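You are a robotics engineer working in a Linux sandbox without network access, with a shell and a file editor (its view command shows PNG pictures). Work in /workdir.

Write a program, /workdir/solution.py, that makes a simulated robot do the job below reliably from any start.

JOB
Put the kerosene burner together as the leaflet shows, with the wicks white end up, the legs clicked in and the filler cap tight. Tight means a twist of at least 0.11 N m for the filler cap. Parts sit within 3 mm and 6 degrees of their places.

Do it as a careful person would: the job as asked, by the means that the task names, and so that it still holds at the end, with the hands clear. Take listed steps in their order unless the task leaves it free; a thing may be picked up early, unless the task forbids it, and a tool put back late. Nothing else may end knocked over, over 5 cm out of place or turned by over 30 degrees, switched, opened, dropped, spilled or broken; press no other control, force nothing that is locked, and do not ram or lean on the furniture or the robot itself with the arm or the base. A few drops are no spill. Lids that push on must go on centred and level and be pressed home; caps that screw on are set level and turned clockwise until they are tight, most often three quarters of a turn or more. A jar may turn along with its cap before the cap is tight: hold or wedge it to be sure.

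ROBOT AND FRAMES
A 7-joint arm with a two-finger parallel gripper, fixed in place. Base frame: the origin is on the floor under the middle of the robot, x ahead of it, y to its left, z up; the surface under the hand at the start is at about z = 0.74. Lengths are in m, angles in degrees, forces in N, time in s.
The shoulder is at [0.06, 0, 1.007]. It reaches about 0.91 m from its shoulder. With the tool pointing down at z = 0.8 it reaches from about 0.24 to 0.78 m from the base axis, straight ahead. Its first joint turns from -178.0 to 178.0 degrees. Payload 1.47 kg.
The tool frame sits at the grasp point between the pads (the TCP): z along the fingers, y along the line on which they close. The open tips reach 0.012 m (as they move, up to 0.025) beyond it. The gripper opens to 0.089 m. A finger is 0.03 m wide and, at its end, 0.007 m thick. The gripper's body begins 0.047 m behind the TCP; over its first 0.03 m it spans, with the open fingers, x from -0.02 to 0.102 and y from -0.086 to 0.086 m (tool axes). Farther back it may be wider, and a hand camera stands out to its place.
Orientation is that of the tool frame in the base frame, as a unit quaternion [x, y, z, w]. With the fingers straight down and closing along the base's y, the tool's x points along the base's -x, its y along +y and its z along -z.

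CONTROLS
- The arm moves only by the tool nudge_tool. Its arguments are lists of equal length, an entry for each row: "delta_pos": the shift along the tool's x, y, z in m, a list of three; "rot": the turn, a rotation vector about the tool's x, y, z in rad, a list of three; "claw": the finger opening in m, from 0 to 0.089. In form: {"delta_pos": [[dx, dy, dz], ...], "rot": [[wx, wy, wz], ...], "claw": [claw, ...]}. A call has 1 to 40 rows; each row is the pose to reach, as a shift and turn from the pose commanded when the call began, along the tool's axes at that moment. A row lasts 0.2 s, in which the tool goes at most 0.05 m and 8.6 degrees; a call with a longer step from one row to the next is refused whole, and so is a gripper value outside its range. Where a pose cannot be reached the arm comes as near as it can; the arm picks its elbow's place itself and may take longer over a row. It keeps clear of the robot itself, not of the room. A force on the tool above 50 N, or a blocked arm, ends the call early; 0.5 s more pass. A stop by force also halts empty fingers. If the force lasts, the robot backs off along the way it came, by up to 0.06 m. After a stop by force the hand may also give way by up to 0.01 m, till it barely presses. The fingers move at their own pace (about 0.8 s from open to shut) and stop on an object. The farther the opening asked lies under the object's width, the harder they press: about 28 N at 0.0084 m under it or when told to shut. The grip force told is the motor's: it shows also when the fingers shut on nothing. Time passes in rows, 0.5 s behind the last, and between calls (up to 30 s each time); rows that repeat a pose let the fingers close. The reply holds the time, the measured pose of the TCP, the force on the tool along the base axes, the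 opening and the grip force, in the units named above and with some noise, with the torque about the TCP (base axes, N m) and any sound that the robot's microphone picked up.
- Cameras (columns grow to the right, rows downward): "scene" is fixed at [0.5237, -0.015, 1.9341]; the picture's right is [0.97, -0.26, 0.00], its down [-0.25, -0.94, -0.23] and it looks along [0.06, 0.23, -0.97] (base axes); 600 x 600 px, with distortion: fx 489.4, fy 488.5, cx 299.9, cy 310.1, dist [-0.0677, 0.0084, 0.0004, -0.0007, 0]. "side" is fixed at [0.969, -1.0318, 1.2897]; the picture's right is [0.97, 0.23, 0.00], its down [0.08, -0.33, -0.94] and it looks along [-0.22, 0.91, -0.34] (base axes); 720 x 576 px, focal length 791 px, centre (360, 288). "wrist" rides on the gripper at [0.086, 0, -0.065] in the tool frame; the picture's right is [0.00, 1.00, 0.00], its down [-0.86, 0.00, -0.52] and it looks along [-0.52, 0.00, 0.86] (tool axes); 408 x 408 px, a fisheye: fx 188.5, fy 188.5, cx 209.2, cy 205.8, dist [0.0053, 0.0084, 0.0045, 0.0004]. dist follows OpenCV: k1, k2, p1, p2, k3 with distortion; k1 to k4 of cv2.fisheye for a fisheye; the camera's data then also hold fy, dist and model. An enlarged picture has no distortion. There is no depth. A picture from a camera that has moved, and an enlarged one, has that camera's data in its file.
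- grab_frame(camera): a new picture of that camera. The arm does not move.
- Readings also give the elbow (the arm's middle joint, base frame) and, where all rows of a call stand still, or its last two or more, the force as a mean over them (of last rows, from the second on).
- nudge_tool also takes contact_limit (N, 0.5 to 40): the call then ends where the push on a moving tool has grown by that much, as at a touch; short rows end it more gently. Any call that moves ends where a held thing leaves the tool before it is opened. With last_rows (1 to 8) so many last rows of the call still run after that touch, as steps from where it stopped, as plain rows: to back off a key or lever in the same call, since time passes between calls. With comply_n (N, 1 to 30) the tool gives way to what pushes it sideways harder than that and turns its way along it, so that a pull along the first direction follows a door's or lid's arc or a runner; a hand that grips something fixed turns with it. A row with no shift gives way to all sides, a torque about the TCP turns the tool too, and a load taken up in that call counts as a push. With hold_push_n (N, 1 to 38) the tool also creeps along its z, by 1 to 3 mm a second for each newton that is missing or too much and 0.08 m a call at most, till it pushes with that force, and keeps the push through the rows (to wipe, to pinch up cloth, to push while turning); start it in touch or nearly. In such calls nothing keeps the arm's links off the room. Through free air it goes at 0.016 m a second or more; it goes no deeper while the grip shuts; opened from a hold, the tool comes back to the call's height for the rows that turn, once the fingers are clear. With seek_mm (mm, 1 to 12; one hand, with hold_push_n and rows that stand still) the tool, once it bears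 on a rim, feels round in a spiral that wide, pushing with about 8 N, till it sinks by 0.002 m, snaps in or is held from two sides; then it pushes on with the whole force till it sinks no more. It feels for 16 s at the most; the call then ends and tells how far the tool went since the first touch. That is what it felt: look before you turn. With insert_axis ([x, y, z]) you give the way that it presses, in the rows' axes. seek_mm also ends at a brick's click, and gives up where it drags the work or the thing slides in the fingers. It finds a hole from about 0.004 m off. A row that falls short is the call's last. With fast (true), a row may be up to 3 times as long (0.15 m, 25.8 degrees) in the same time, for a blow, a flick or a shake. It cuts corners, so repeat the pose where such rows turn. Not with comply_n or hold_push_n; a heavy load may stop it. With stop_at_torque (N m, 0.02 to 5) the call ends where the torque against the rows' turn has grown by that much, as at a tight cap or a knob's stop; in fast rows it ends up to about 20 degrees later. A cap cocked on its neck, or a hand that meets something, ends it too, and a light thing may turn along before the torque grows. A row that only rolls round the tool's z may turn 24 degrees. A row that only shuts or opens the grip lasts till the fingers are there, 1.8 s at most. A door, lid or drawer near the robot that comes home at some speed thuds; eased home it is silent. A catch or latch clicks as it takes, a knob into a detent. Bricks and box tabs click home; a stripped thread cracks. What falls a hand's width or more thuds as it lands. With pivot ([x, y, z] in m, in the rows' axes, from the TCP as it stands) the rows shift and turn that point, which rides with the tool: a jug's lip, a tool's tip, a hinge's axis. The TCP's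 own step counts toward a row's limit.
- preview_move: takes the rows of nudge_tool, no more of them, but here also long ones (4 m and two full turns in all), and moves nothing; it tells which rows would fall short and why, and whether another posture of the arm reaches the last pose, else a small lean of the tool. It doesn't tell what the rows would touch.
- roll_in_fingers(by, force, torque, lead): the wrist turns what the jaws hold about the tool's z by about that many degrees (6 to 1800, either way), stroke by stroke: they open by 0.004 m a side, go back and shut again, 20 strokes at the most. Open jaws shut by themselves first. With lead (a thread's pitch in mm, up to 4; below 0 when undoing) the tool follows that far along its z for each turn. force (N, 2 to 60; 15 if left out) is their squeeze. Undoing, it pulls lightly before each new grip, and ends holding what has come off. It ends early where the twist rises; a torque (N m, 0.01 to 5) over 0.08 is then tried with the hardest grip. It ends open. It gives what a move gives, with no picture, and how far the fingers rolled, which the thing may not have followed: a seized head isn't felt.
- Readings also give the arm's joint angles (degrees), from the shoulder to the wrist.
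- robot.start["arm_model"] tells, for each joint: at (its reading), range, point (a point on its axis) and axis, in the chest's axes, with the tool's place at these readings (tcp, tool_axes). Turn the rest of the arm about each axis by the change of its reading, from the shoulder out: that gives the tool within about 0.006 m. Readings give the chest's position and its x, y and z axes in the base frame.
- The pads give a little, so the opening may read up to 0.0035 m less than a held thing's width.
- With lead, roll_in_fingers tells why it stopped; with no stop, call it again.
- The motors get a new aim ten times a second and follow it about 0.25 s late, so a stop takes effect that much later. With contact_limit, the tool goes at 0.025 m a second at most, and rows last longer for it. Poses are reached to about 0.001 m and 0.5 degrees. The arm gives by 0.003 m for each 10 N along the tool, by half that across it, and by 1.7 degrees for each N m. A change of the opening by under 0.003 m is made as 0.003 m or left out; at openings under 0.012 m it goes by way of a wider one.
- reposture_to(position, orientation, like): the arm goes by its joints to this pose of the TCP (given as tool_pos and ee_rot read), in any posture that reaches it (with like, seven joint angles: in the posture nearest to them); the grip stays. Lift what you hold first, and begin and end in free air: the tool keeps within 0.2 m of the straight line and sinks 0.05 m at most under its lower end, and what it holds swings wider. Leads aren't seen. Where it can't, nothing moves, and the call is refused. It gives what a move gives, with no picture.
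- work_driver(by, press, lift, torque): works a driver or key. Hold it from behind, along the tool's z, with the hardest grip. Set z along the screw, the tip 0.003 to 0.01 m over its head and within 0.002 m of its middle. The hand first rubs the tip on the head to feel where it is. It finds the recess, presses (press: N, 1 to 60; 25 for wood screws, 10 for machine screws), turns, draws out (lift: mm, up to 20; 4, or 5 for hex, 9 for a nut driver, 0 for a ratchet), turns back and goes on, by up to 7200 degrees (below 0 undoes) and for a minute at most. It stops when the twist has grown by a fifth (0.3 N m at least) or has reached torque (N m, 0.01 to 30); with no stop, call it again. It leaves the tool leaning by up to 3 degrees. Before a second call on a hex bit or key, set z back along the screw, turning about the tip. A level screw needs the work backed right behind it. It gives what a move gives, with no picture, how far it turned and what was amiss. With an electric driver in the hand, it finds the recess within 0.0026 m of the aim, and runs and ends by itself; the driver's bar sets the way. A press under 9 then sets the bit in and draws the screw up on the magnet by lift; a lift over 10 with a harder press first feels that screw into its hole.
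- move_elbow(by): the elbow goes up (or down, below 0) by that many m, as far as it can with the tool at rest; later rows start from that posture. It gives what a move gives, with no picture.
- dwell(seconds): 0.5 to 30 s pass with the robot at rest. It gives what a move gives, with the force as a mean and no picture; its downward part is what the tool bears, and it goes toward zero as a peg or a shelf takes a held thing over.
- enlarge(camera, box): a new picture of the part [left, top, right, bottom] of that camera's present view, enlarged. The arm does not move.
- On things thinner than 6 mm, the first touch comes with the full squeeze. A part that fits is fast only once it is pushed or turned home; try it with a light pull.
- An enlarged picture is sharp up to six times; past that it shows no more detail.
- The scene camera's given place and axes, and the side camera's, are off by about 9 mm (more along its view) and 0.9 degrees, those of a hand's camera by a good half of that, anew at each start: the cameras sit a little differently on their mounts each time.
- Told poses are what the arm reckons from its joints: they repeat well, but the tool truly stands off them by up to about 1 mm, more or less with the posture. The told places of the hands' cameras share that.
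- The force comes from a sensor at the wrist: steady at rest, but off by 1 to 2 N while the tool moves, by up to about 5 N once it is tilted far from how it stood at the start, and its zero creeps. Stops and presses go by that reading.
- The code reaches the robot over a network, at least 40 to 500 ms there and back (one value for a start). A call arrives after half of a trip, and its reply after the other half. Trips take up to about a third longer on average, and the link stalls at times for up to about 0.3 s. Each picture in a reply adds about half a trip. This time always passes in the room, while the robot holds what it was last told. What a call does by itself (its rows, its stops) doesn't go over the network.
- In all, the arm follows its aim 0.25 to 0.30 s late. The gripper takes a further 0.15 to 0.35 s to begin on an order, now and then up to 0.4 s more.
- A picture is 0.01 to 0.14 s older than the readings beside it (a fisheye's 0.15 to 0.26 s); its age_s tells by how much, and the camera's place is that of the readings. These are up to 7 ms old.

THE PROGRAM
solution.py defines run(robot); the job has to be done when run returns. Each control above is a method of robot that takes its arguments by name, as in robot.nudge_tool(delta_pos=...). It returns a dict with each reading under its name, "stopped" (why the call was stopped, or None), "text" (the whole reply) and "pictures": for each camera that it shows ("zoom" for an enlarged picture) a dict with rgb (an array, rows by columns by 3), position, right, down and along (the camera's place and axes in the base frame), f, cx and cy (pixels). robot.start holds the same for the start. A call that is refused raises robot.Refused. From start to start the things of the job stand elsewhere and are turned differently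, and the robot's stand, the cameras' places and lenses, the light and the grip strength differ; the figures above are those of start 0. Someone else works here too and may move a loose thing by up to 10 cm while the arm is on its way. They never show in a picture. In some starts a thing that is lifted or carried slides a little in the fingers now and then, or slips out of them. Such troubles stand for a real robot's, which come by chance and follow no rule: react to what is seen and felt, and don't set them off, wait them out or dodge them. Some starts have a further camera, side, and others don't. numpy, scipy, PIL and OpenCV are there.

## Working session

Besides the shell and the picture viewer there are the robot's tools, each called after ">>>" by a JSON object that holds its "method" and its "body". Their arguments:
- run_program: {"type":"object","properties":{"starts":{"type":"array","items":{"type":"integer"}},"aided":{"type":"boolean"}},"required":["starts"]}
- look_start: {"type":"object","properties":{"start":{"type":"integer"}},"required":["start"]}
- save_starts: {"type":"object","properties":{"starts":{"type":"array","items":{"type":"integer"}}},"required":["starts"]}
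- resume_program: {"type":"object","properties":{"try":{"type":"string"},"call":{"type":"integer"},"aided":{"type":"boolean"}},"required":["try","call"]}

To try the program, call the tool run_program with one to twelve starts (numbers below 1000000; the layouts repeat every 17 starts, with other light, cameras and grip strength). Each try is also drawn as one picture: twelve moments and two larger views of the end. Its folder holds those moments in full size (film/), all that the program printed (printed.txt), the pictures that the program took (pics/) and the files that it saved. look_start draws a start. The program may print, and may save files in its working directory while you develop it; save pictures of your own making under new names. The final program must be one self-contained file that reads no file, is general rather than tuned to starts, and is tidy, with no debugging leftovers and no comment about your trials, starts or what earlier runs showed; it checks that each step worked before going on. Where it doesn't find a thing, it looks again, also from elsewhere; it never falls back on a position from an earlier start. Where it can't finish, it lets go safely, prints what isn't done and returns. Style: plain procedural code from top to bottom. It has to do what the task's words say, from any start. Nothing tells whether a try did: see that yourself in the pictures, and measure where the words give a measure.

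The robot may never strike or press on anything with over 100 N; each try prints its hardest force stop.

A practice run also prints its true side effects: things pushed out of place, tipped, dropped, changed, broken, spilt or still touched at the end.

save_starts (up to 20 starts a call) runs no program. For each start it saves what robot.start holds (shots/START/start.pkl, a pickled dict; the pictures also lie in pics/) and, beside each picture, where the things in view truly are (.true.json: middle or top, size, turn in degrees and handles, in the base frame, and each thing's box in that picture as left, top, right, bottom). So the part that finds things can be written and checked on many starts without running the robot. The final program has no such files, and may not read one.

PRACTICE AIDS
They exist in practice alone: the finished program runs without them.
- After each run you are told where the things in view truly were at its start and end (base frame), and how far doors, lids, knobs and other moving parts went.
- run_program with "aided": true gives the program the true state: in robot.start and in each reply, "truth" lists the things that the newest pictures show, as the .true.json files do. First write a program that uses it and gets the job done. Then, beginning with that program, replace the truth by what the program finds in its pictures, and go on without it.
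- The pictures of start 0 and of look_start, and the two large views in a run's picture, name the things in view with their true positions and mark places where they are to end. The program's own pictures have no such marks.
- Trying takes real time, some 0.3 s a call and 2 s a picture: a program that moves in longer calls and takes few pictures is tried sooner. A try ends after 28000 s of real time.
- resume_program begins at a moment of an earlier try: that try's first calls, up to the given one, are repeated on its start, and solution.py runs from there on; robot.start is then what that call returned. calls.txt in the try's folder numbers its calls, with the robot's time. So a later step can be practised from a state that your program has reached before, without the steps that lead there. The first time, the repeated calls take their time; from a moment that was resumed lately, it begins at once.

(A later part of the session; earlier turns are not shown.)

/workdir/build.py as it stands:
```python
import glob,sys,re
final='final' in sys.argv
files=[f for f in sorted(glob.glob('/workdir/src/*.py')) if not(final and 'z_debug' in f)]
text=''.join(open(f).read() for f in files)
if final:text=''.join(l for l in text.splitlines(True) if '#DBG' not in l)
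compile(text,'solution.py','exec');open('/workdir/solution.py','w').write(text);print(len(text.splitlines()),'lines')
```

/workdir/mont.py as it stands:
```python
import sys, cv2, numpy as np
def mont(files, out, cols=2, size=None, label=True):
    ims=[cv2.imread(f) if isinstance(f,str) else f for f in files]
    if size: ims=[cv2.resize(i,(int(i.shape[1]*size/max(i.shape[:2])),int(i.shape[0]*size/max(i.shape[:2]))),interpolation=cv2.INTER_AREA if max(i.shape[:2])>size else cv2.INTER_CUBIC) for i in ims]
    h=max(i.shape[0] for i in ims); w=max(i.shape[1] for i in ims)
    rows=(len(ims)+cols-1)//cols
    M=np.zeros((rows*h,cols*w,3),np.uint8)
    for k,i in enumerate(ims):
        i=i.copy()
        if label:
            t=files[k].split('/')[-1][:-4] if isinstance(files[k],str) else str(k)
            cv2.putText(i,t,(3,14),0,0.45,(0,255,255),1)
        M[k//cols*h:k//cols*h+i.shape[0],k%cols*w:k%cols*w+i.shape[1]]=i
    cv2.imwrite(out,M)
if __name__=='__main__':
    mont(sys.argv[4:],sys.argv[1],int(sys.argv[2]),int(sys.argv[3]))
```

```bash
cd /workdir && grep -l Traceback runs/02*_start*/printed.txt; python3 build.py final && python3 -c "import solution" && awk 'length>120' solution.py | wc -l && grep -n "DBG\|say(\|record(\|pickle\|open(\|truth" solution.py | head; python3 -m pyflakes solution.py 2>&1 | head -3; diff old/final_022.py solution.py; cp solution.py old/final_030.py; cp -r src old/src_030
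```

```text
1796 lines
0
python3.13: No module named pyflakes
209c209,210
<         skin=[('pale', sleeve(0.0075, 0.016, 0.12)), ('white', sleeve(0.005, 0.002, 0.01))],
---
>         skin=[('pale', sleeve(0.0075, 0.016, 0.12)), ('steel', sleeve(0.005, 0.002, 0.01)),
>               ('dull', sleeve(0.003, 0.125, 0.131))],
333a335,336
>         'steel': lambda: 1.6 * feature(view, 'white'),
>         'dull': lambda: 1 - feature(view, 'white'),
429c432,433
<     free = 1 - silhouette(view, hull_points('tank', tank))
---
>     free = 1 - np.max([silhouette(view, hull_points(kind, tank @ seat))
>                        for kind, seat in [('tank', pose()), *S.fitted]], axis=0)
650c654
<     rod, reach = SHAPES[kind].foot > 0, max(0.006, radius / 5)
---
>     rod = SHAPES[kind].foot > 0
652,654c656,660
<     changes = lattice(*[np.linspace(-reach, reach, 15)] * 2, 0, 0, 0, np.linspace(-1, 1, 11) * (5 if rod else 15) * DEG)
<     stances = [(0, 0)] + [(0, HOLDER_TOP), *((pitch, half * np.sin(abs(pitch))) for pitch in PITCHES)] * rod
<     best, bar = (rough, 0.0), 0.0
---
>     shifts = np.linspace(-0.006, 0.006, 15) if rod else np.linspace(-0.014, 0.014, 21)
>     changes = lattice(shifts, shifts, 0, 0, 0, np.linspace(-1, 1, 11) * (5 if rod else 15) * DEG)
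>     stances = [(0, 0), (0, HOLDER_TOP)]
>     stances += [(pitch, half * np.sin(abs(pitch)) - radius * (1 - np.cos(pitch))) for pitch in PITCHES]
>     fits = []
658c664
<         for yaw in yaw_of(rough), yaw_of(rough) + np.pi:
---
>         for yaw in yaw_of(rough), yaw_of(rough) + (180 if rod else 90) * DEG:
667,669c673,686
<             if support - 0.08 * (rise > 0) > bar:
<                 best, bar = (found, support), support - 0.08 * (rise > 0)
<     return best
---
>             fits.append((found, support - 0.08 * (rise > 0)))
>     return max(fits, key=lambda pair: pair[1])
> 
> 
> LEANING = (0.003, 0.003, 0.002, 0.06, 0.06, 1e-4)
> 
> 
> def fit_leaning(view, kind, home, others):
>     """The best (pose, agreement) of a rod that has dropped back on to its hole and leans there."""
>     floor, basis = S.table + HOLDER_TOP, pose((*home[:2, 3], S.table + HOLDER_TOP))
>     changes = lattice(*[(-0.002, 0, 0.002)] * 2, 0, *[np.linspace(-22, 22, 61) * DEG] * 2, 0)
>     fits = [fit([view], kind, start, others, LEANING, basis, floor) for rise in (0.002, 0.007, 0.012)
>             for start in search(view, kind, raised(home, rise), changes, others, basis, floor)]
>     return max(fits, key=lambda pair: pair[1], default=(home, 0.0))
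780a798,802
> def homes_of(kind):
>     """The places from which parts of this kind were taken."""
>     return [frame for other, frame in S.homes if other == kind]
> 
> 
782c804
<     return SHAPES[kind].foot > 0 and tilt_of(frame) < 0.3 and frame[2, 3] < S.table + HOLDER_TOP
---
>     return SHAPES[kind].foot > 0 and tilt_of(frame) < 0.5 and frame[2, 3] < S.table + HOLDER_TOP
1070c1092,1093
<     options = [(reach_cost([part @ hold, raised(part @ hold, lift)]), part) for part in spun(kind, frame)]
---
>     options = [(reach_cost([part @ hold, raised(part @ hold, lift)]) + 100 * (part @ hold)[2, 1] ** 2, part)
>                for part in spun(kind, frame)]
1138c1161
<     homes, ends = [frame for other, frame in S.homes if other == kind], [part.frame]
---
>     homes, ends = homes_of(kind), [part.frame]
1286,1287c1309,1310
<     """The pixels that show neither the fingers, nor the tank, nor the given things."""
<     covers = [hull_points(kind, frame) for kind, frame in [('tank', S.tank), *things]]
---
>     """The pixels that show neither the fingers, nor the burner, nor the given things."""
>     covers = [hull_points(kind, frame) for kind, frame in [*fitted_things(), *things]]
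1309a1333,1341
> def find_leaning(view, kind):
>     """The pose, in a list, of a rod that was taken but has dropped back and leans in its hole."""
>     homes = homes_of(kind)
>     if not SHAPES[kind].foot or len(homes) + missing()[kind] <= COUNTS[kind]:
>         return []
>     frame, support = fit_leaning(view, kind, homes[-1], [thing for thing in things_but() if thing[0] != kind])
>     return [frame] if support > VERY_SURE and tilt_of(frame) * SHAPES[kind].height > 0.012 else []
> 
> 
1317c1349
<         if any(apart(thing.frame, part.frame) < 0.22 for thing in old):
---
>         if kind == part.kind or any(apart(thing.frame, part.frame) < 0.22 for thing in old):
1319c1351,1353
<             new = [Bag(kind=kind, frame=frame) for frame in find_standing(view, kind, centre, 0.15, count)]
---
>             frames = find_leaning(view, kind) if kind == part.kind else []
>             frames += find_standing(view, kind, centre, 0.15, count - len(frames))
>             new = [Bag(kind=kind, frame=frame) for frame in frames]
1517c1551
<     """Looks at the place of a loose part from above; gives the part of its kind that is nearest to it, or None."""
---
>     """Looks at the place of a loose part from above; gives a leaning part of its kind, the nearest one, or None."""
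1521c1555,1556
<     return min(look_around(part), key=lambda thing: apart(thing.frame, part.frame), default=None)
---
>     return min(look_around(part), default=None,
>                key=lambda thing: (tilt_of(thing.frame) < DEG, apart(thing.frame, part.frame)))
1527c1562,1563
<     for _ in range(8):
---
>     holes = homes_of(kind)[-1:] if SHAPES[kind].foot else []
>     for _ in range(10):
1530c1566,1568
<         if guess is None:
---
>         if guess is None and holes:
>             guess = Bag(kind=kind, frame=holes.pop())
>         elif guess is None:
1547a1586
>                 way.start = upright(*way.start[:2, 3], S.table + SHAPES[kind].foot, yaw_of(way.start))
```

>>> {"method": "run_program", "body": {"starts": [130,131,132,133,134,135,136,137,138,139,140,141]}}

```text
start 130: the program ran to its end; ended at 892 s after 406 calls; force stops 0; side effects: none; picture: runs/030_start130/film.png
truly, at the start (base frame, m): kerosene tank middle [0.568, 0.146, 0.788], turned 44.0 degrees; wick tube middle [0.243, 0.248, 0.771], turned -41.0 degrees; wick tube middle [0.275, 0.22, 0.771], turned -41.0 degrees; wick tube middle [0.307, 0.193, 0.771], turned -41.0 degrees; wick tube middle [0.27, 0.28, 0.771], turned -41.0 degrees; wick tube middle [0.302, 0.252, 0.771], turned -41.0 degrees; wick tube middle [0.334, 0.225, 0.771], turned -41.0 degrees; inner flame tube middle [0.333, 0.47, 0.775], turned 136.0 degrees; outer flame tube middle [0.47, 0.351, 0.778], turned 67.0 degrees; burner jacket middle [0.508, 0.546, 0.788], turned 149.0 degrees; flame spreader middle [0.754, -0.264, 0.752], turned 151.0 degrees; pot ring middle [0.857, 0.009, 0.756], turned -27.0 degrees; burner leg middle [0.61, -0.067, 0.813], turned -46.0 degrees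; burner leg middle [0.645, -0.103, 0.813], turned -46.0 degrees; burner leg middle [0.68, -0.139, 0.813], turned -46.0 degrees; filler cap middle [0.524, -0.073, 0.748], turned 128.0 degrees
truly, at the end (base frame, m): kerosene tank middle [0.566, 0.147, 0.788], turned 43.0 degrees; wick tube middle [0.555, 0.183, 0.833], turned -96.0 degrees; wick tube middle [0.588, 0.173, 0.833], turned -12.0 degrees; wick tube middle [0.53, 0.16, 0.833], turned -50.0 degrees; wick tube middle [0.571, 0.116, 0.833], turned -96.0 degrees; wick tube middle [0.538, 0.126, 0.833], turned 34.0 degrees; wick tube middle [0.596, 0.14, 0.833], turned -4.0 degrees; inner flame tube middle [0.563, 0.15, 0.865], turned 93.0 degrees; outer flame tube middle [0.563, 0.149, 0.862], turned 44.0 degrees; burner jacket middle [0.564, 0.15, 0.866], turned 102.0 degrees; flame spreader middle [0.564, 0.15, 0.905], turned -173.0 degrees; pot ring middle [0.563, 0.149, 0.941], turned -77.0 degrees; burner leg middle [0.658, 0.171, 0.869], turned -27.0 degrees; burner leg middle [0.497, 0.22, 0.869], turned 2.0 degrees; burner leg middle [0.535, 0.057, 0.869], turned -16.0 degrees; filler cap middle [0.646, 0.102, 0.814], turned 135.0 degrees
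The burner is put together.

start 131: the program ran to its end; ended at 780 s after 393 calls; force stops 0; side effects: none; picture: runs/030_start131/film.png
truly, at the start (base frame, m): kerosene tank middle [0.646, 0.132, 0.788], turned -35.0 degrees; wick tube middle [0.316, 0.267, 0.771], turned -43.0 degrees; wick tube middle [0.347, 0.238, 0.771], turned -43.0 degrees; wick tube middle [0.377, 0.21, 0.771], turned -43.0 degrees; wick tube middle [0.345, 0.298, 0.771], turned -43.0 degrees; wick tube middle [0.375, 0.269, 0.771], turned -43.0 degrees; wick tube middle [0.406, 0.24, 0.771], turned -43.0 degrees; inner flame tube middle [0.357, 0.399, 0.775], turned 89.0 degrees; outer flame tube middle [0.526, 0.334, 0.778], turned 177.0 degrees; burner jacket middle [0.426, 0.52, 0.788], turned 117.0 degrees; flame spreader middle [0.848, -0.278, 0.752], turned 68.0 degrees; pot ring middle [0.882, -0.066, 0.756], turned -133.0 degrees; burner leg middle [0.673, -0.141, 0.813], turned -51.0 degrees; burner leg middle [0.704, -0.18, 0.813], turned -51.0 degrees; burner leg middle [0.735, -0.219, 0.813], turned -51.0 degrees; filler cap middle [0.567, -0.05, 0.748], turned 69.0 degrees
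truly, at the end (base frame, m): kerosene tank middle [0.648, 0.131, 0.788], turned -34.0 degrees; wick tube middle [0.679, 0.116, 0.833], turned -122.0 degrees; wick tube middle [0.681, 0.149, 0.833], turned -17.0 degrees; wick tube middle [0.653, 0.17, 0.833], turned -94.0 degrees; wick tube middle [0.622, 0.154, 0.833], turned -70.0 degrees; wick tube middle [0.62, 0.12, 0.833], turned -17.0 degrees; wick tube middle [0.647, 0.101, 0.833], turned -84.0 degrees; inner flame tube middle [0.651, 0.134, 0.865], turned 51.0 degrees; outer flame tube middle [0.651, 0.135, 0.862], turned 154.0 degrees; burner jacket middle [0.65, 0.135, 0.866], turned 69.0 degrees; flame spreader middle [0.651, 0.135, 0.905], turned 45.0 degrees; pot ring middle [0.651, 0.134, 0.941], turned -34.0 degrees; burner leg middle [0.705, 0.215, 0.869], turned -25.0 degrees; burner leg middle [0.692, 0.047, 0.869], turned -35.0 degrees; burner leg middle [0.554, 0.142, 0.869], turned -15.0 degrees; filler cap middle [0.622, 0.044, 0.814], turned 129.0 degrees
The burner is put together.

start 132: the program ran to its end; ended at 878 s after 426 calls; force stops 0; side effects: none; picture: runs/030_start132/film.png
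truly, at the start (base frame, m): kerosene tank middle [0.629, 0.262, 0.788], turned -60.0 degrees; wick tube middle [0.32, 0.351, 0.771], turned -44.0 degrees; wick tube middle [0.35, 0.322, 0.771], turned -44.0 degrees; wick tube middle [0.38, 0.292, 0.771], turned -44.0 degrees; wick tube middle [0.349, 0.381, 0.771], turned -44.0 degrees; wick tube middle [0.379, 0.352, 0.771], turned -44.0 degrees; wick tube middle [0.409, 0.323, 0.771], turned -44.0 degrees; inner flame tube middle [0.347, 0.547, 0.775], turned 100.0 degrees; outer flame tube middle [0.479, 0.461, 0.778], turned -130.0 degrees; burner jacket middle [0.433, 0.676, 0.788], turned -1.0 degrees; flame spreader middle [0.849, -0.192, 0.752], turned 8.0 degrees; pot ring middle [0.894, 0.048, 0.756], turned -147.0 degrees; burner leg middle [0.66, 0.015, 0.813], turned -40.0 degrees; burner leg middle [0.698, -0.017, 0.813], turned -40.0 degrees; burner leg middle [0.736, -0.049, 0.813], turned -40.0 degrees; filler cap middle [0.472, 0.143, 0.748], turned 103.0 degrees
truly, at the end (base frame, m): kerosene tank middle [0.63, 0.262, 0.788], turned -59.0 degrees; wick tube middle [0.651, 0.293, 0.833], turned -142.0 degrees; wick tube middle [0.669, 0.264, 0.833], turned -45.0 degrees; wick tube middle [0.651, 0.234, 0.833], turned -62.0 degrees; wick tube middle [0.617, 0.233, 0.833], turned -127.0 degrees; wick tube middle [0.616, 0.293, 0.833], turned -124.0 degrees; wick tube middle [0.6, 0.263, 0.833], turned -28.0 degrees; inner flame tube middle [0.634, 0.263, 0.865], turned 61.0 degrees; outer flame tube middle [0.634, 0.264, 0.862], turned -152.0 degrees; burner jacket middle [0.634, 0.264, 0.866], turned -52.0 degrees; flame spreader middle [0.634, 0.264, 0.905], turned 28.0 degrees; pot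 ring middle [0.634, 0.263, 0.941], turned -59.0 degrees; burner leg middle [0.717, 0.313, 0.869], turned -18.0 degrees; burner leg middle [0.635, 0.167, 0.869], turned -33.0 degrees; burner leg middle [0.549, 0.311, 0.869], turned -18.0 degrees; filler cap middle [0.57, 0.194, 0.814], turned 133.0 degrees
Mishap: the flame spreader slipped out of the fingers.
The burner is put together.

start 133: the program ran to its end; ended at 816 s after 406 calls; force stops 0; side effects: none; picture: runs/030_start133/film.png
truly, at the start (base frame, m): kerosene tank middle [0.667, 0.152, 0.788], turned -42.0 degrees; wick tube middle [0.354, 0.298, 0.771], turned -43.0 degrees; wick tube middle [0.385, 0.269, 0.771], turned -43.0 degrees; wick tube middle [0.415, 0.24, 0.771], turned -43.0 degrees; wick tube middle [0.383, 0.328, 0.771], turned -43.0 degrees; wick tube middle [0.414, 0.299, 0.771], turned -43.0 degrees; wick tube middle [0.444, 0.27, 0.771], turned -43.0 degrees; inner flame tube middle [0.24, 0.337, 0.775], turned 74.0 degrees; outer flame tube middle [0.722, 0.4, 0.778], turned 178.0 degrees; burner jacket middle [0.494, 0.556, 0.788], turned -6.0 degrees; flame spreader middle [0.875, -0.263, 0.752], turned -98.0 degrees; pot ring middle [0.926, -0.028, 0.756], turned -40.0 degrees; burner leg middle [0.692, -0.092, 0.813], turned -37.0 degrees; burner leg middle [0.732, -0.122, 0.813], turned -37.0 degrees; burner leg middle [0.772, -0.152, 0.813], turned -37.0 degrees; filler cap middle [0.529, 0.026, 0.748], turned -140.0 degrees
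truly, at the end (base frame, m): kerosene tank middle [0.669, 0.151, 0.788], turned -42.0 degrees; wick tube middle [0.697, 0.132, 0.833], turned -130.0 degrees; wick tube middle [0.704, 0.165, 0.833], turned 14.0 degrees; wick tube middle [0.679, 0.188, 0.833], turned -107.0 degrees; wick tube middle [0.645, 0.178, 0.833], turned -70.0 degrees; wick tube middle [0.639, 0.143, 0.833], turned -25.0 degrees; wick tube middle [0.665, 0.121, 0.833], turned -92.0 degrees; inner flame tube middle [0.672, 0.154, 0.865], turned 12.0 degrees; outer flame tube middle [0.671, 0.155, 0.862], turned 140.0 degrees; burner jacket middle [0.671, 0.154, 0.866], turned -63.0 degrees; flame spreader middle [0.672, 0.155, 0.905], turned -95.0 degrees; pot ring middle [0.671, 0.154, 0.941], turned -42.0 degrees; burner leg middle [0.736, 0.227, 0.869], turned -6.0 degrees; burner leg middle [0.702, 0.062, 0.869], turned -11.0 degrees; burner leg middle [0.576, 0.174, 0.869], turned -7.0 degrees; filler cap middle [0.631, 0.068, 0.814], turned -76.0 degrees
The burner is put together.

start 134: the program ran to its end; ended at 909 s after 418 calls; force stops 0; side effects: none; picture: runs/030_start134/film.png
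truly, at the start (base frame, m): kerosene tank middle [0.667, 0.144, 0.788], turned 132.0 degrees; wick tube middle [0.291, 0.209, 0.771], turned -39.0 degrees; wick tube middle [0.324, 0.183, 0.771], turned -39.0 degrees; wick tube middle [0.356, 0.157, 0.771], turned -39.0 degrees; wick tube middle [0.317, 0.242, 0.771], turned -39.0 degrees; wick tube middle [0.35, 0.216, 0.771], turned -39.0 degrees; wick tube middle [0.383, 0.19, 0.771], turned -39.0 degrees; inner flame tube middle [0.389, 0.377, 0.775], turned -156.0 degrees; outer flame tube middle [0.459, 0.263, 0.778], turned -79.0 degrees; burner jacket middle [0.577, 0.489, 0.788], turned 0.0 degrees; flame spreader middle [0.82, -0.322, 0.752], turned -118.0 degrees; pot ring middle [0.872, -0.052, 0.756], turned -34.0 degrees; burner leg middle [0.643, -0.12, 0.813], turned -49.0 degrees; burner leg middle [0.676, -0.158, 0.813], turned -49.0 degrees; burner leg middle [0.709, -0.195, 0.813], turned -49.0 degrees; filler cap middle [0.508, 0.066, 0.748], turned -177.0 degrees
truly, at the end (base frame, m): kerosene tank middle [0.667, 0.144, 0.788], turned 132.0 degrees; wick tube middle [0.642, 0.167, 0.833], turned -102.0 degrees; wick tube middle [0.63, 0.134, 0.833], turned 2.0 degrees; wick tube middle [0.654, 0.108, 0.833], turned -104.0 degrees; wick tube middle [0.687, 0.115, 0.833], turned -39.0 degrees; wick tube middle [0.698, 0.148, 0.833], turned 1.0 degrees; wick tube middle [0.675, 0.174, 0.833], turned -90.0 degrees; inner flame tube middle [0.664, 0.142, 0.865], turned 165.0 degrees; outer flame tube middle [0.665, 0.142, 0.862], turned -95.0 degrees; burner jacket middle [0.664, 0.142, 0.866], turned 11.0 degrees; flame spreader middle [0.665, 0.143, 0.905], turned -88.0 degrees; pot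 ring middle [0.664, 0.142, 0.941], turned -109.0 degrees; burner leg middle [0.756, 0.111, 0.869], turned -27.0 degrees; burner leg middle [0.645, 0.236, 0.869], turned -22.0 degrees; burner leg middle [0.592, 0.077, 0.869], turned -21.0 degrees; filler cap middle [0.714, 0.222, 0.814], turned -141.0 degrees
The burner is put together.

start 135: the program ran to its end; ended at 792 s after 406 calls; force stops 0; side effects: none; picture: runs/030_start135/film.png
truly, at the start (base frame, m): kerosene tank middle [0.622, 0.096, 0.788], turned -46.0 degrees; wick tube middle [0.352, 0.221, 0.771], turned -54.0 degrees; wick tube middle [0.377, 0.187, 0.771], turned -54.0 degrees; wick tube middle [0.402, 0.153, 0.771], turned -54.0 degrees; wick tube middle [0.386, 0.246, 0.771], turned -54.0 degrees; wick tube middle [0.411, 0.212, 0.771], turned -54.0 degrees; wick tube middle [0.436, 0.178, 0.771], turned -54.0 degrees; inner flame tube middle [0.223, 0.332, 0.775], turned 144.0 degrees; outer flame tube middle [0.468, 0.317, 0.778], turned -113.0 degrees; burner jacket middle [0.515, 0.553, 0.788], turned 65.0 degrees; flame spreader middle [0.856, -0.268, 0.752], turned 64.0 degrees; pot ring middle [0.907, -0.062, 0.756], turned 44.0 degrees; burner leg middle [0.649, -0.125, 0.813], turned -39.0 degrees; burner leg middle [0.688, -0.157, 0.813], turned -39.0 degrees; burner leg middle [0.726, -0.189, 0.813], turned -39.0 degrees; filler cap middle [0.558, -0.101, 0.748], turned 153.0 degrees
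truly, at the end (base frame, m): kerosene tank middle [0.623, 0.095, 0.788], turned -46.0 degrees; wick tube middle [0.651, 0.073, 0.833], turned -138.0 degrees; wick tube middle [0.66, 0.106, 0.833], turned 10.0 degrees; wick tube middle [0.636, 0.131, 0.833], turned -107.0 degrees; wick tube middle [0.602, 0.122, 0.833], turned -78.0 degrees; wick tube middle [0.593, 0.09, 0.833], turned 7.0 degrees; wick tube middle [0.617, 0.065, 0.833], turned -92.0 degrees; inner flame tube middle [0.626, 0.098, 0.865], turned 94.0 degrees; outer flame tube middle [0.626, 0.098, 0.862], turned -133.0 degrees; burner jacket middle [0.627, 0.098, 0.866], turned 23.0 degrees; flame spreader middle [0.626, 0.099, 0.905], turned 47.0 degrees; pot ring middle [0.627, 0.097, 0.941], turned 74.0 degrees; burner leg middle [0.696, 0.165, 0.869], turned -20.0 degrees; burner leg middle [0.649, 0.004, 0.869], turned -17.0 degrees; burner leg middle [0.533, 0.125, 0.869], turned -7.0 degrees; filler cap middle [0.58, 0.015, 0.814], turned -180.0 degrees
The burner is put together.

start 136: the program ran to its end; ended at 695 s after 315 calls; force stops 0; side effects: none; picture: runs/030_start136/film.png
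truly, at the start (base frame, m): kerosene tank middle [0.631, 0.272, 0.788], turned -36.0 degrees; wick tube middle [0.396, 0.474, 0.771], turned -69.0 degrees; wick tube middle [0.412, 0.435, 0.771], turned -69.0 degrees; wick tube middle [0.427, 0.396, 0.771], turned -69.0 degrees; wick tube middle [0.435, 0.49, 0.771], turned -69.0 degrees; wick tube middle [0.451, 0.45, 0.771], turned -69.0 degrees; wick tube middle [0.466, 0.411, 0.771], turned -69.0 degrees; inner flame tube middle [0.266, 0.532, 0.775], turned -16.0 degrees; outer flame tube middle [0.57, 0.527, 0.778], turned -126.0 degrees; burner jacket middle [0.337, 0.655, 0.788], turned 169.0 degrees; flame spreader middle [0.848, -0.158, 0.752], turned 173.0 degrees; pot ring middle [0.884, 0.083, 0.756], turned -57.0 degrees; burner leg middle [0.666, 0.018, 0.813], turned -39.0 degrees; burner leg middle [0.705, -0.014, 0.813], turned -39.0 degrees; burner leg middle [0.744, -0.045, 0.813], turned -39.0 degrees; filler cap middle [0.555, 0.091, 0.748], turned -95.0 degrees
truly, at the end (base frame, m): kerosene tank middle [0.631, 0.271, 0.788], turned -36.0 degrees; wick tube middle [0.508, 0.413, 0.746], turned -170.0 degrees; wick tube middle [0.664, 0.289, 0.833], turned -61.0 degrees; wick tube middle [0.66, 0.254, 0.833], turned -166.0 degrees; wick tube middle [0.601, 0.261, 0.833], turned -53.0 degrees; wick tube middle [0.604, 0.295, 0.833], turned -105.0 degrees; wick tube middle [0.636, 0.308, 0.833], turned -156.0 degrees; inner flame tube middle [0.266, 0.532, 0.775], turned -16.0 degrees; outer flame tube middle [0.57, 0.527, 0.778], turned -126.0 degrees; burner jacket middle [0.337, 0.655, 0.788], turned 169.0 degrees; flame spreader middle [0.848, -0.158, 0.752], turned 173.0 degrees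; pot ring middle [0.884, 0.083, 0.756], turned -57.0 degrees; burner leg middle [0.666, 0.018, 0.813], turned -39.0 degrees; burner leg middle [0.705, -0.014, 0.813], turned -39.0 degrees; burner leg middle [0.744, -0.045, 0.813], turned -39.0 degrees; filler cap middle [0.602, 0.185, 0.814], turned 71.0 degrees
Mishap: the wick slipped out of the fingers.
Mishap: there is no way to stand the wick up.
Mishap: there is no way to stand the wick up.
Mishap: there is no way to stand the wick up.
Mishap: there is no way to stand the wick up.
Mishap: there is no way to stand the wick up.
Not done: 1 x flame spreader, 1 x pot ring, 1 x burner jacket, 1 x outer flame tube, 1 x inner flame tube, 3 x burner leg, 1 x wick

start 137: the program ran to its end; ended at 848 s after 399 calls; force stops 0; side effects: none; picture: runs/030_start137/film.png
truly, at the start (base frame, m): kerosene tank middle [0.465, 0.328, 0.788], turned 38.0 degrees; wick tube middle [0.162, 0.48, 0.771], turned -67.0 degrees; wick tube middle [0.179, 0.441, 0.771], turned -67.0 degrees; wick tube middle [0.195, 0.403, 0.771], turned -67.0 degrees; wick tube middle [0.2, 0.496, 0.771], turned -67.0 degrees; wick tube middle [0.217, 0.458, 0.771], turned -67.0 degrees; wick tube middle [0.234, 0.419, 0.771], turned -67.0 degrees; inner flame tube middle [0.263, 0.562, 0.775], turned 141.0 degrees; outer flame tube middle [0.386, 0.574, 0.778], turned -41.0 degrees; burner jacket middle [0.19, 0.71, 0.788], turned 0.0 degrees; flame spreader middle [0.707, -0.104, 0.752], turned -19.0 degrees; pot ring middle [0.781, 0.107, 0.756], turned -132.0 degrees; burner leg middle [0.548, 0.071, 0.813], turned -40.0 degrees; burner leg middle [0.587, 0.039, 0.813], turned -40.0 degrees; burner leg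 middle [0.625, 0.007, 0.813], turned -40.0 degrees; filler cap middle [0.719, 0.311, 0.748], turned 80.0 degrees
truly, at the end (base frame, m): kerosene tank middle [0.465, 0.328, 0.788], turned 37.0 degrees; wick tube middle [0.467, 0.296, 0.833], turned -136.0 degrees; wick tube middle [0.431, 0.344, 0.833], turned -89.0 degrees; wick tube middle [0.49, 0.352, 0.833], turned -97.0 degrees; wick tube middle [0.495, 0.318, 0.833], turned -74.0 degrees; wick tube middle [0.435, 0.31, 0.833], turned -59.0 degrees; wick tube middle [0.458, 0.364, 0.833], turned -149.0 degrees; inner flame tube middle [0.463, 0.33, 0.865], turned 115.0 degrees; outer flame tube middle [0.463, 0.331, 0.862], turned -64.0 degrees; burner jacket middle [0.462, 0.33, 0.866], turned -72.0 degrees; flame spreader middle [0.462, 0.33, 0.905], turned 27.0 degrees; pot ring middle [0.461, 0.331, 0.941], turned -83.0 degrees; burner leg middle [0.559, 0.343, 0.869], turned -10.0 degrees; burner leg middle [0.403, 0.408, 0.869], turned -4.0 degrees; burner leg middle [0.425, 0.241, 0.869], turned -11.0 degrees; filler cap middle [0.54, 0.275, 0.814], turned 51.0 degrees
The burner is put together.

start 138: the program ran to its end; ended at 846 s after 406 calls; force stops 0; side effects: none; picture: runs/030_start138/film.png
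truly, at the start (base frame, m): kerosene tank middle [0.66, 0.146, 0.788], turned -133.0 degrees; wick tube middle [0.298, 0.213, 0.771], turned -56.0 degrees; wick tube middle [0.321, 0.178, 0.771], turned -56.0 degrees; wick tube middle [0.345, 0.143, 0.771], turned -56.0 degrees; wick tube middle [0.333, 0.236, 0.771], turned -56.0 degrees; wick tube middle [0.356, 0.202, 0.771], turned -56.0 degrees; wick tube middle [0.379, 0.167, 0.771], turned -56.0 degrees; inner flame tube middle [0.428, 0.251, 0.775], turned 30.0 degrees; outer flame tube middle [0.574, 0.389, 0.778], turned 119.0 degrees; burner jacket middle [0.305, 0.45, 0.788], turned -179.0 degrees; flame spreader middle [0.824, -0.287, 0.752], turned -83.0 degrees; pot ring middle [0.876, -0.085, 0.756], turned -42.0 degrees; burner leg middle [0.633, -0.084, 0.813], turned -49.0 degrees; burner leg middle [0.665, -0.122, 0.813], turned -49.0 degrees; burner leg middle [0.698, -0.16, 0.813], turned -49.0 degrees; filler cap middle [0.535, 0.002, 0.748], turned 165.0 degrees
truly, at the end (base frame, m): kerosene tank middle [0.66, 0.146, 0.788], turned -133.0 degrees; wick tube middle [0.698, 0.135, 0.833], turned -68.0 degrees; wick tube middle [0.64, 0.117, 0.833], turned -9.0 degrees; wick tube middle [0.674, 0.109, 0.833], turned -83.0 degrees; wick tube middle [0.629, 0.151, 0.833], turned -29.0 degrees; wick tube middle [0.687, 0.168, 0.833], turned -113.0 degrees; wick tube middle [0.654, 0.176, 0.833], turned -84.0 degrees; inner flame tube middle [0.664, 0.143, 0.865], turned 8.0 degrees; outer flame tube middle [0.663, 0.143, 0.862], turned 92.0 degrees; burner jacket middle [0.663, 0.143, 0.866], turned 144.0 degrees; flame spreader middle [0.664, 0.143, 0.905], turned -51.0 degrees;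 pot ring middle [0.663, 0.144, 0.941], turned -133.0 degrees; burner leg middle [0.735, 0.077, 0.869], turned -30.0 degrees; burner leg middle [0.685, 0.238, 0.869], turned -19.0 degrees; burner leg middle [0.571, 0.114, 0.869], turned -45.0 degrees; filler cap middle [0.578, 0.184, 0.814], turned 157.0 degrees
The burner is put together.

start 139: the program ran to its end; ended at 1000 s after 453 calls; force stops 0; side effects: none; picture: runs/030_start139/film.png
truly, at the start (base frame, m): kerosene tank middle [0.625, 0.26, 0.788], turned -53.0 degrees; wick tube middle [0.324, 0.35, 0.771], turned -40.0 degrees; wick tube middle [0.356, 0.323, 0.771], turned -40.0 degrees; wick tube middle [0.388, 0.296, 0.771], turned -40.0 degrees; wick tube middle [0.35, 0.382, 0.771], turned -40.0 degrees; wick tube middle [0.383, 0.355, 0.771], turned -40.0 degrees; wick tube middle [0.415, 0.328, 0.771], turned -40.0 degrees; inner flame tube middle [0.323, 0.549, 0.775], turned -19.0 degrees; outer flame tube middle [0.469, 0.436, 0.778], turned 52.0 degrees; burner jacket middle [0.512, 0.602, 0.788], turned 134.0 degrees; flame spreader middle [0.865, -0.17, 0.752], turned -33.0 degrees; pot ring middle [0.877, 0.088, 0.756], turned -40.0 degrees; burner leg middle [0.659, 0.023, 0.813], turned -33.0 degrees; burner leg middle [0.701, -0.004, 0.813], turned -33.0 degrees; burner leg middle [0.743, -0.031, 0.813], turned -33.0 degrees; filler cap middle [0.489, 0.124, 0.748], turned 172.0 degrees
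truly, at the end (base frame, m): kerosene tank middle [0.705, 0.312, 0.788], turned -53.0 degrees; wick tube middle [0.729, 0.286, 0.833], turned -33.0 degrees; wick tube middle [0.743, 0.319, 0.833], turned -78.0 degrees; wick tube middle [0.722, 0.345, 0.833], turned -27.0 degrees; wick tube middle [0.688, 0.342, 0.833], turned -91.0 degrees; wick tube middle [0.674, 0.31, 0.833], turned -48.0 degrees; wick tube middle [0.695, 0.282, 0.833], turned -55.0 degrees; inner flame tube middle [0.709, 0.314, 0.865], turned -169.0 degrees; outer flame tube middle [0.708, 0.315, 0.862], turned 68.0 degrees; burner jacket middle [0.709, 0.315, 0.866], turned 125.0 degrees; flame spreader middle [0.708, 0.315, 0.905], turned 7.0 degrees; pot ring middle [0.708, 0.314, 0.941], turned -53.0 degrees; burner leg middle [0.786, 0.372, 0.869], turned 21.0 degrees; burner leg middle [0.72, 0.218, 0.869], turned -25.0 degrees; burner leg middle [0.619, 0.352, 0.869], turned -4.0 degrees; filler cap middle [0.652, 0.238, 0.814], turned -169.0 degrees
Mishap: the inner flame tube slipped out of the fingers.
The burner is put together.

start 140: the program ran to its end; ended at 901 s after 393 calls; force stops 0; side effects: none; picture: runs/030_start140/film.png
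truly, at the start (base frame, m): kerosene tank middle [0.387, 0.375, 0.788], turned -37.0 degrees; wick tube middle [0.112, 0.513, 0.771], turned -38.0 degrees; wick tube middle [0.144, 0.487, 0.771], turned -38.0 degrees; wick tube middle [0.177, 0.461, 0.771], turned -38.0 degrees; wick tube middle [0.138, 0.546, 0.771], turned -38.0 degrees; wick tube middle [0.171, 0.52, 0.771], turned -38.0 degrees; wick tube middle [0.203, 0.494, 0.771], turned -38.0 degrees; inner flame tube middle [0.017, 0.59, 0.775], turned -151.0 degrees; outer flame tube middle [0.426, 0.684, 0.778], turned 93.0 degrees; burner jacket middle [0.131, 0.687, 0.788], turned -133.0 degrees; flame spreader middle [0.556, 0.023, 0.752], turned 145.0 degrees; pot ring middle [0.661, 0.205, 0.756], turned -45.0 degrees; burner leg middle [0.419, 0.144, 0.813], turned -38.0 degrees; burner leg middle [0.458, 0.114, 0.813], turned -38.0 degrees; burner leg middle [0.498, 0.083, 0.813], turned -38.0 degrees; filler cap middle [0.743, 0.062, 0.748], turned 85.0 degrees
truly, at the end (base frame, m): kerosene tank middle [0.387, 0.376, 0.788], turned -37.0 degrees; wick tube middle [0.362, 0.4, 0.833], turned -83.0 degrees; wick tube middle [0.421, 0.393, 0.833], turned -67.0 degrees; wick tube middle [0.417, 0.358, 0.833], turned -86.0 degrees; wick tube middle [0.385, 0.344, 0.833], turned -129.0 degrees; wick tube middle [0.357, 0.366, 0.833], turned -68.0 degrees; wick tube middle [0.394, 0.413, 0.833], turned -157.0 degrees; inner flame tube middle [0.39, 0.379, 0.865], turned 163.0 degrees; outer flame tube middle [0.39, 0.38, 0.862], turned 57.0 degrees; burner jacket middle [0.39, 0.379, 0.866], turned -164.0 degrees; flame spreader middle [0.39, 0.38, 0.905], turned -166.0 degrees; pot ring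 middle [0.389, 0.379, 0.941], turned -37.0 degrees; burner leg middle [0.449, 0.456, 0.869], turned 1.0 degrees; burner leg middle [0.427, 0.29, 0.869], turned -22.0 degrees; burner leg middle [0.294, 0.392, 0.869], turned 0.0 degrees; filler cap middle [0.357, 0.29, 0.814], turned 131.0 degrees
The burner is put together.

start 141: the program ran to its end; ended at 844 s after 411 calls; force stops 0; side effects: none; picture: runs/030_start141/film.png
truly, at the start (base frame, m): kerosene tank middle [0.578, 0.25, 0.788], turned -48.0 degrees; wick tube middle [0.261, 0.317, 0.771], turned -40.0 degrees; wick tube middle [0.293, 0.29, 0.771], turned -40.0 degrees; wick tube middle [0.326, 0.263, 0.771], turned -40.0 degrees; wick tube middle [0.288, 0.349, 0.771], turned -40.0 degrees; wick tube middle [0.32, 0.322, 0.771], turned -40.0 degrees; wick tube middle [0.352, 0.296, 0.771], turned -40.0 degrees; inner flame tube middle [0.285, 0.457, 0.775], turned 137.0 degrees; outer flame tube middle [0.521, 0.49, 0.778], turned -112.0 degrees; burner jacket middle [0.422, 0.657, 0.788], turned -38.0 degrees; flame spreader middle [0.772, -0.17, 0.752], turned -89.0 degrees; pot ring middle [0.823, 0.102, 0.756], turned -48.0 degrees; burner leg middle [0.604, 0.029, 0.813], turned -42.0 degrees; burner leg middle [0.641, -0.004, 0.813], turned -42.0 degrees; burner leg middle [0.678, -0.038, 0.813], turned -42.0 degrees; filler cap middle [0.725, -0.083, 0.748], turned 76.0 degrees
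truly, at the end (base frame, m): kerosene tank middle [0.579, 0.249, 0.788], turned -48.0 degrees; wick tube middle [0.593, 0.285, 0.833], turned -135.0 degrees; wick tube middle [0.605, 0.226, 0.833], turned -101.0 degrees; wick tube middle [0.616, 0.259, 0.833], turned -27.0 degrees; wick tube middle [0.549, 0.244, 0.833], turned -45.0 degrees; wick tube middle [0.558, 0.277, 0.833], turned -13.0 degrees; wick tube middle [0.572, 0.219, 0.833], turned -102.0 degrees; inner flame tube middle [0.582, 0.252, 0.865], turned 102.0 degrees; outer flame tube middle [0.583, 0.251, 0.862], turned -136.0 degrees; burner jacket middle [0.581, 0.251, 0.866], turned 4.0 degrees; flame spreader middle [0.582, 0.251, 0.905], turned -47.0 degrees; pot ring middle [0.582, 0.251, 0.941], turned -48.0 degrees; burner leg middle [0.654, 0.317, 0.869], turned -15.0 degrees; burner leg middle [0.602, 0.157, 0.869], turned -30.0 degrees; burner leg middle [0.49, 0.282, 0.869], turned -3.0 degrees; filler cap middle [0.533, 0.171, 0.814], turned 155.0 degrees
Mishap: the flame spreader slipped out of the fingers.
The burner is put together.
```

```bash
cd /workdir; ls runs/030_start136 runs/030_start136/pics | tail -12 | tr '\n' ' '; grep -n "left\|enlarge" runs/030_start136/calls.txt | tail -3; python3 - <<'E'
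import glob,cv2,numpy as np
from mont import mont
f=sorted(glob.glob('runs/030_start136/pics/*.png'))
ims=[cv2.imread(x) for x in (f[-2],f[-1])]+[cv2.imread(sorted(glob.glob('runs/030_start136/film/*'))[-1])]
mont(ims,'v/a.png',3,420)
E
```

```text
343_zoom.json 343_zoom.png 344_zoom.json 344_zoom.png 348_zoom.json 348_zoom.png 351_zoom.json 351_zoom.png 355_zoom.json 355_zoom.png 358_zoom.json 358_zoom.png 307:307 672.1 s enlarge
310:310 678.3 s enlarge
313:313 688.4 s enlarge
```

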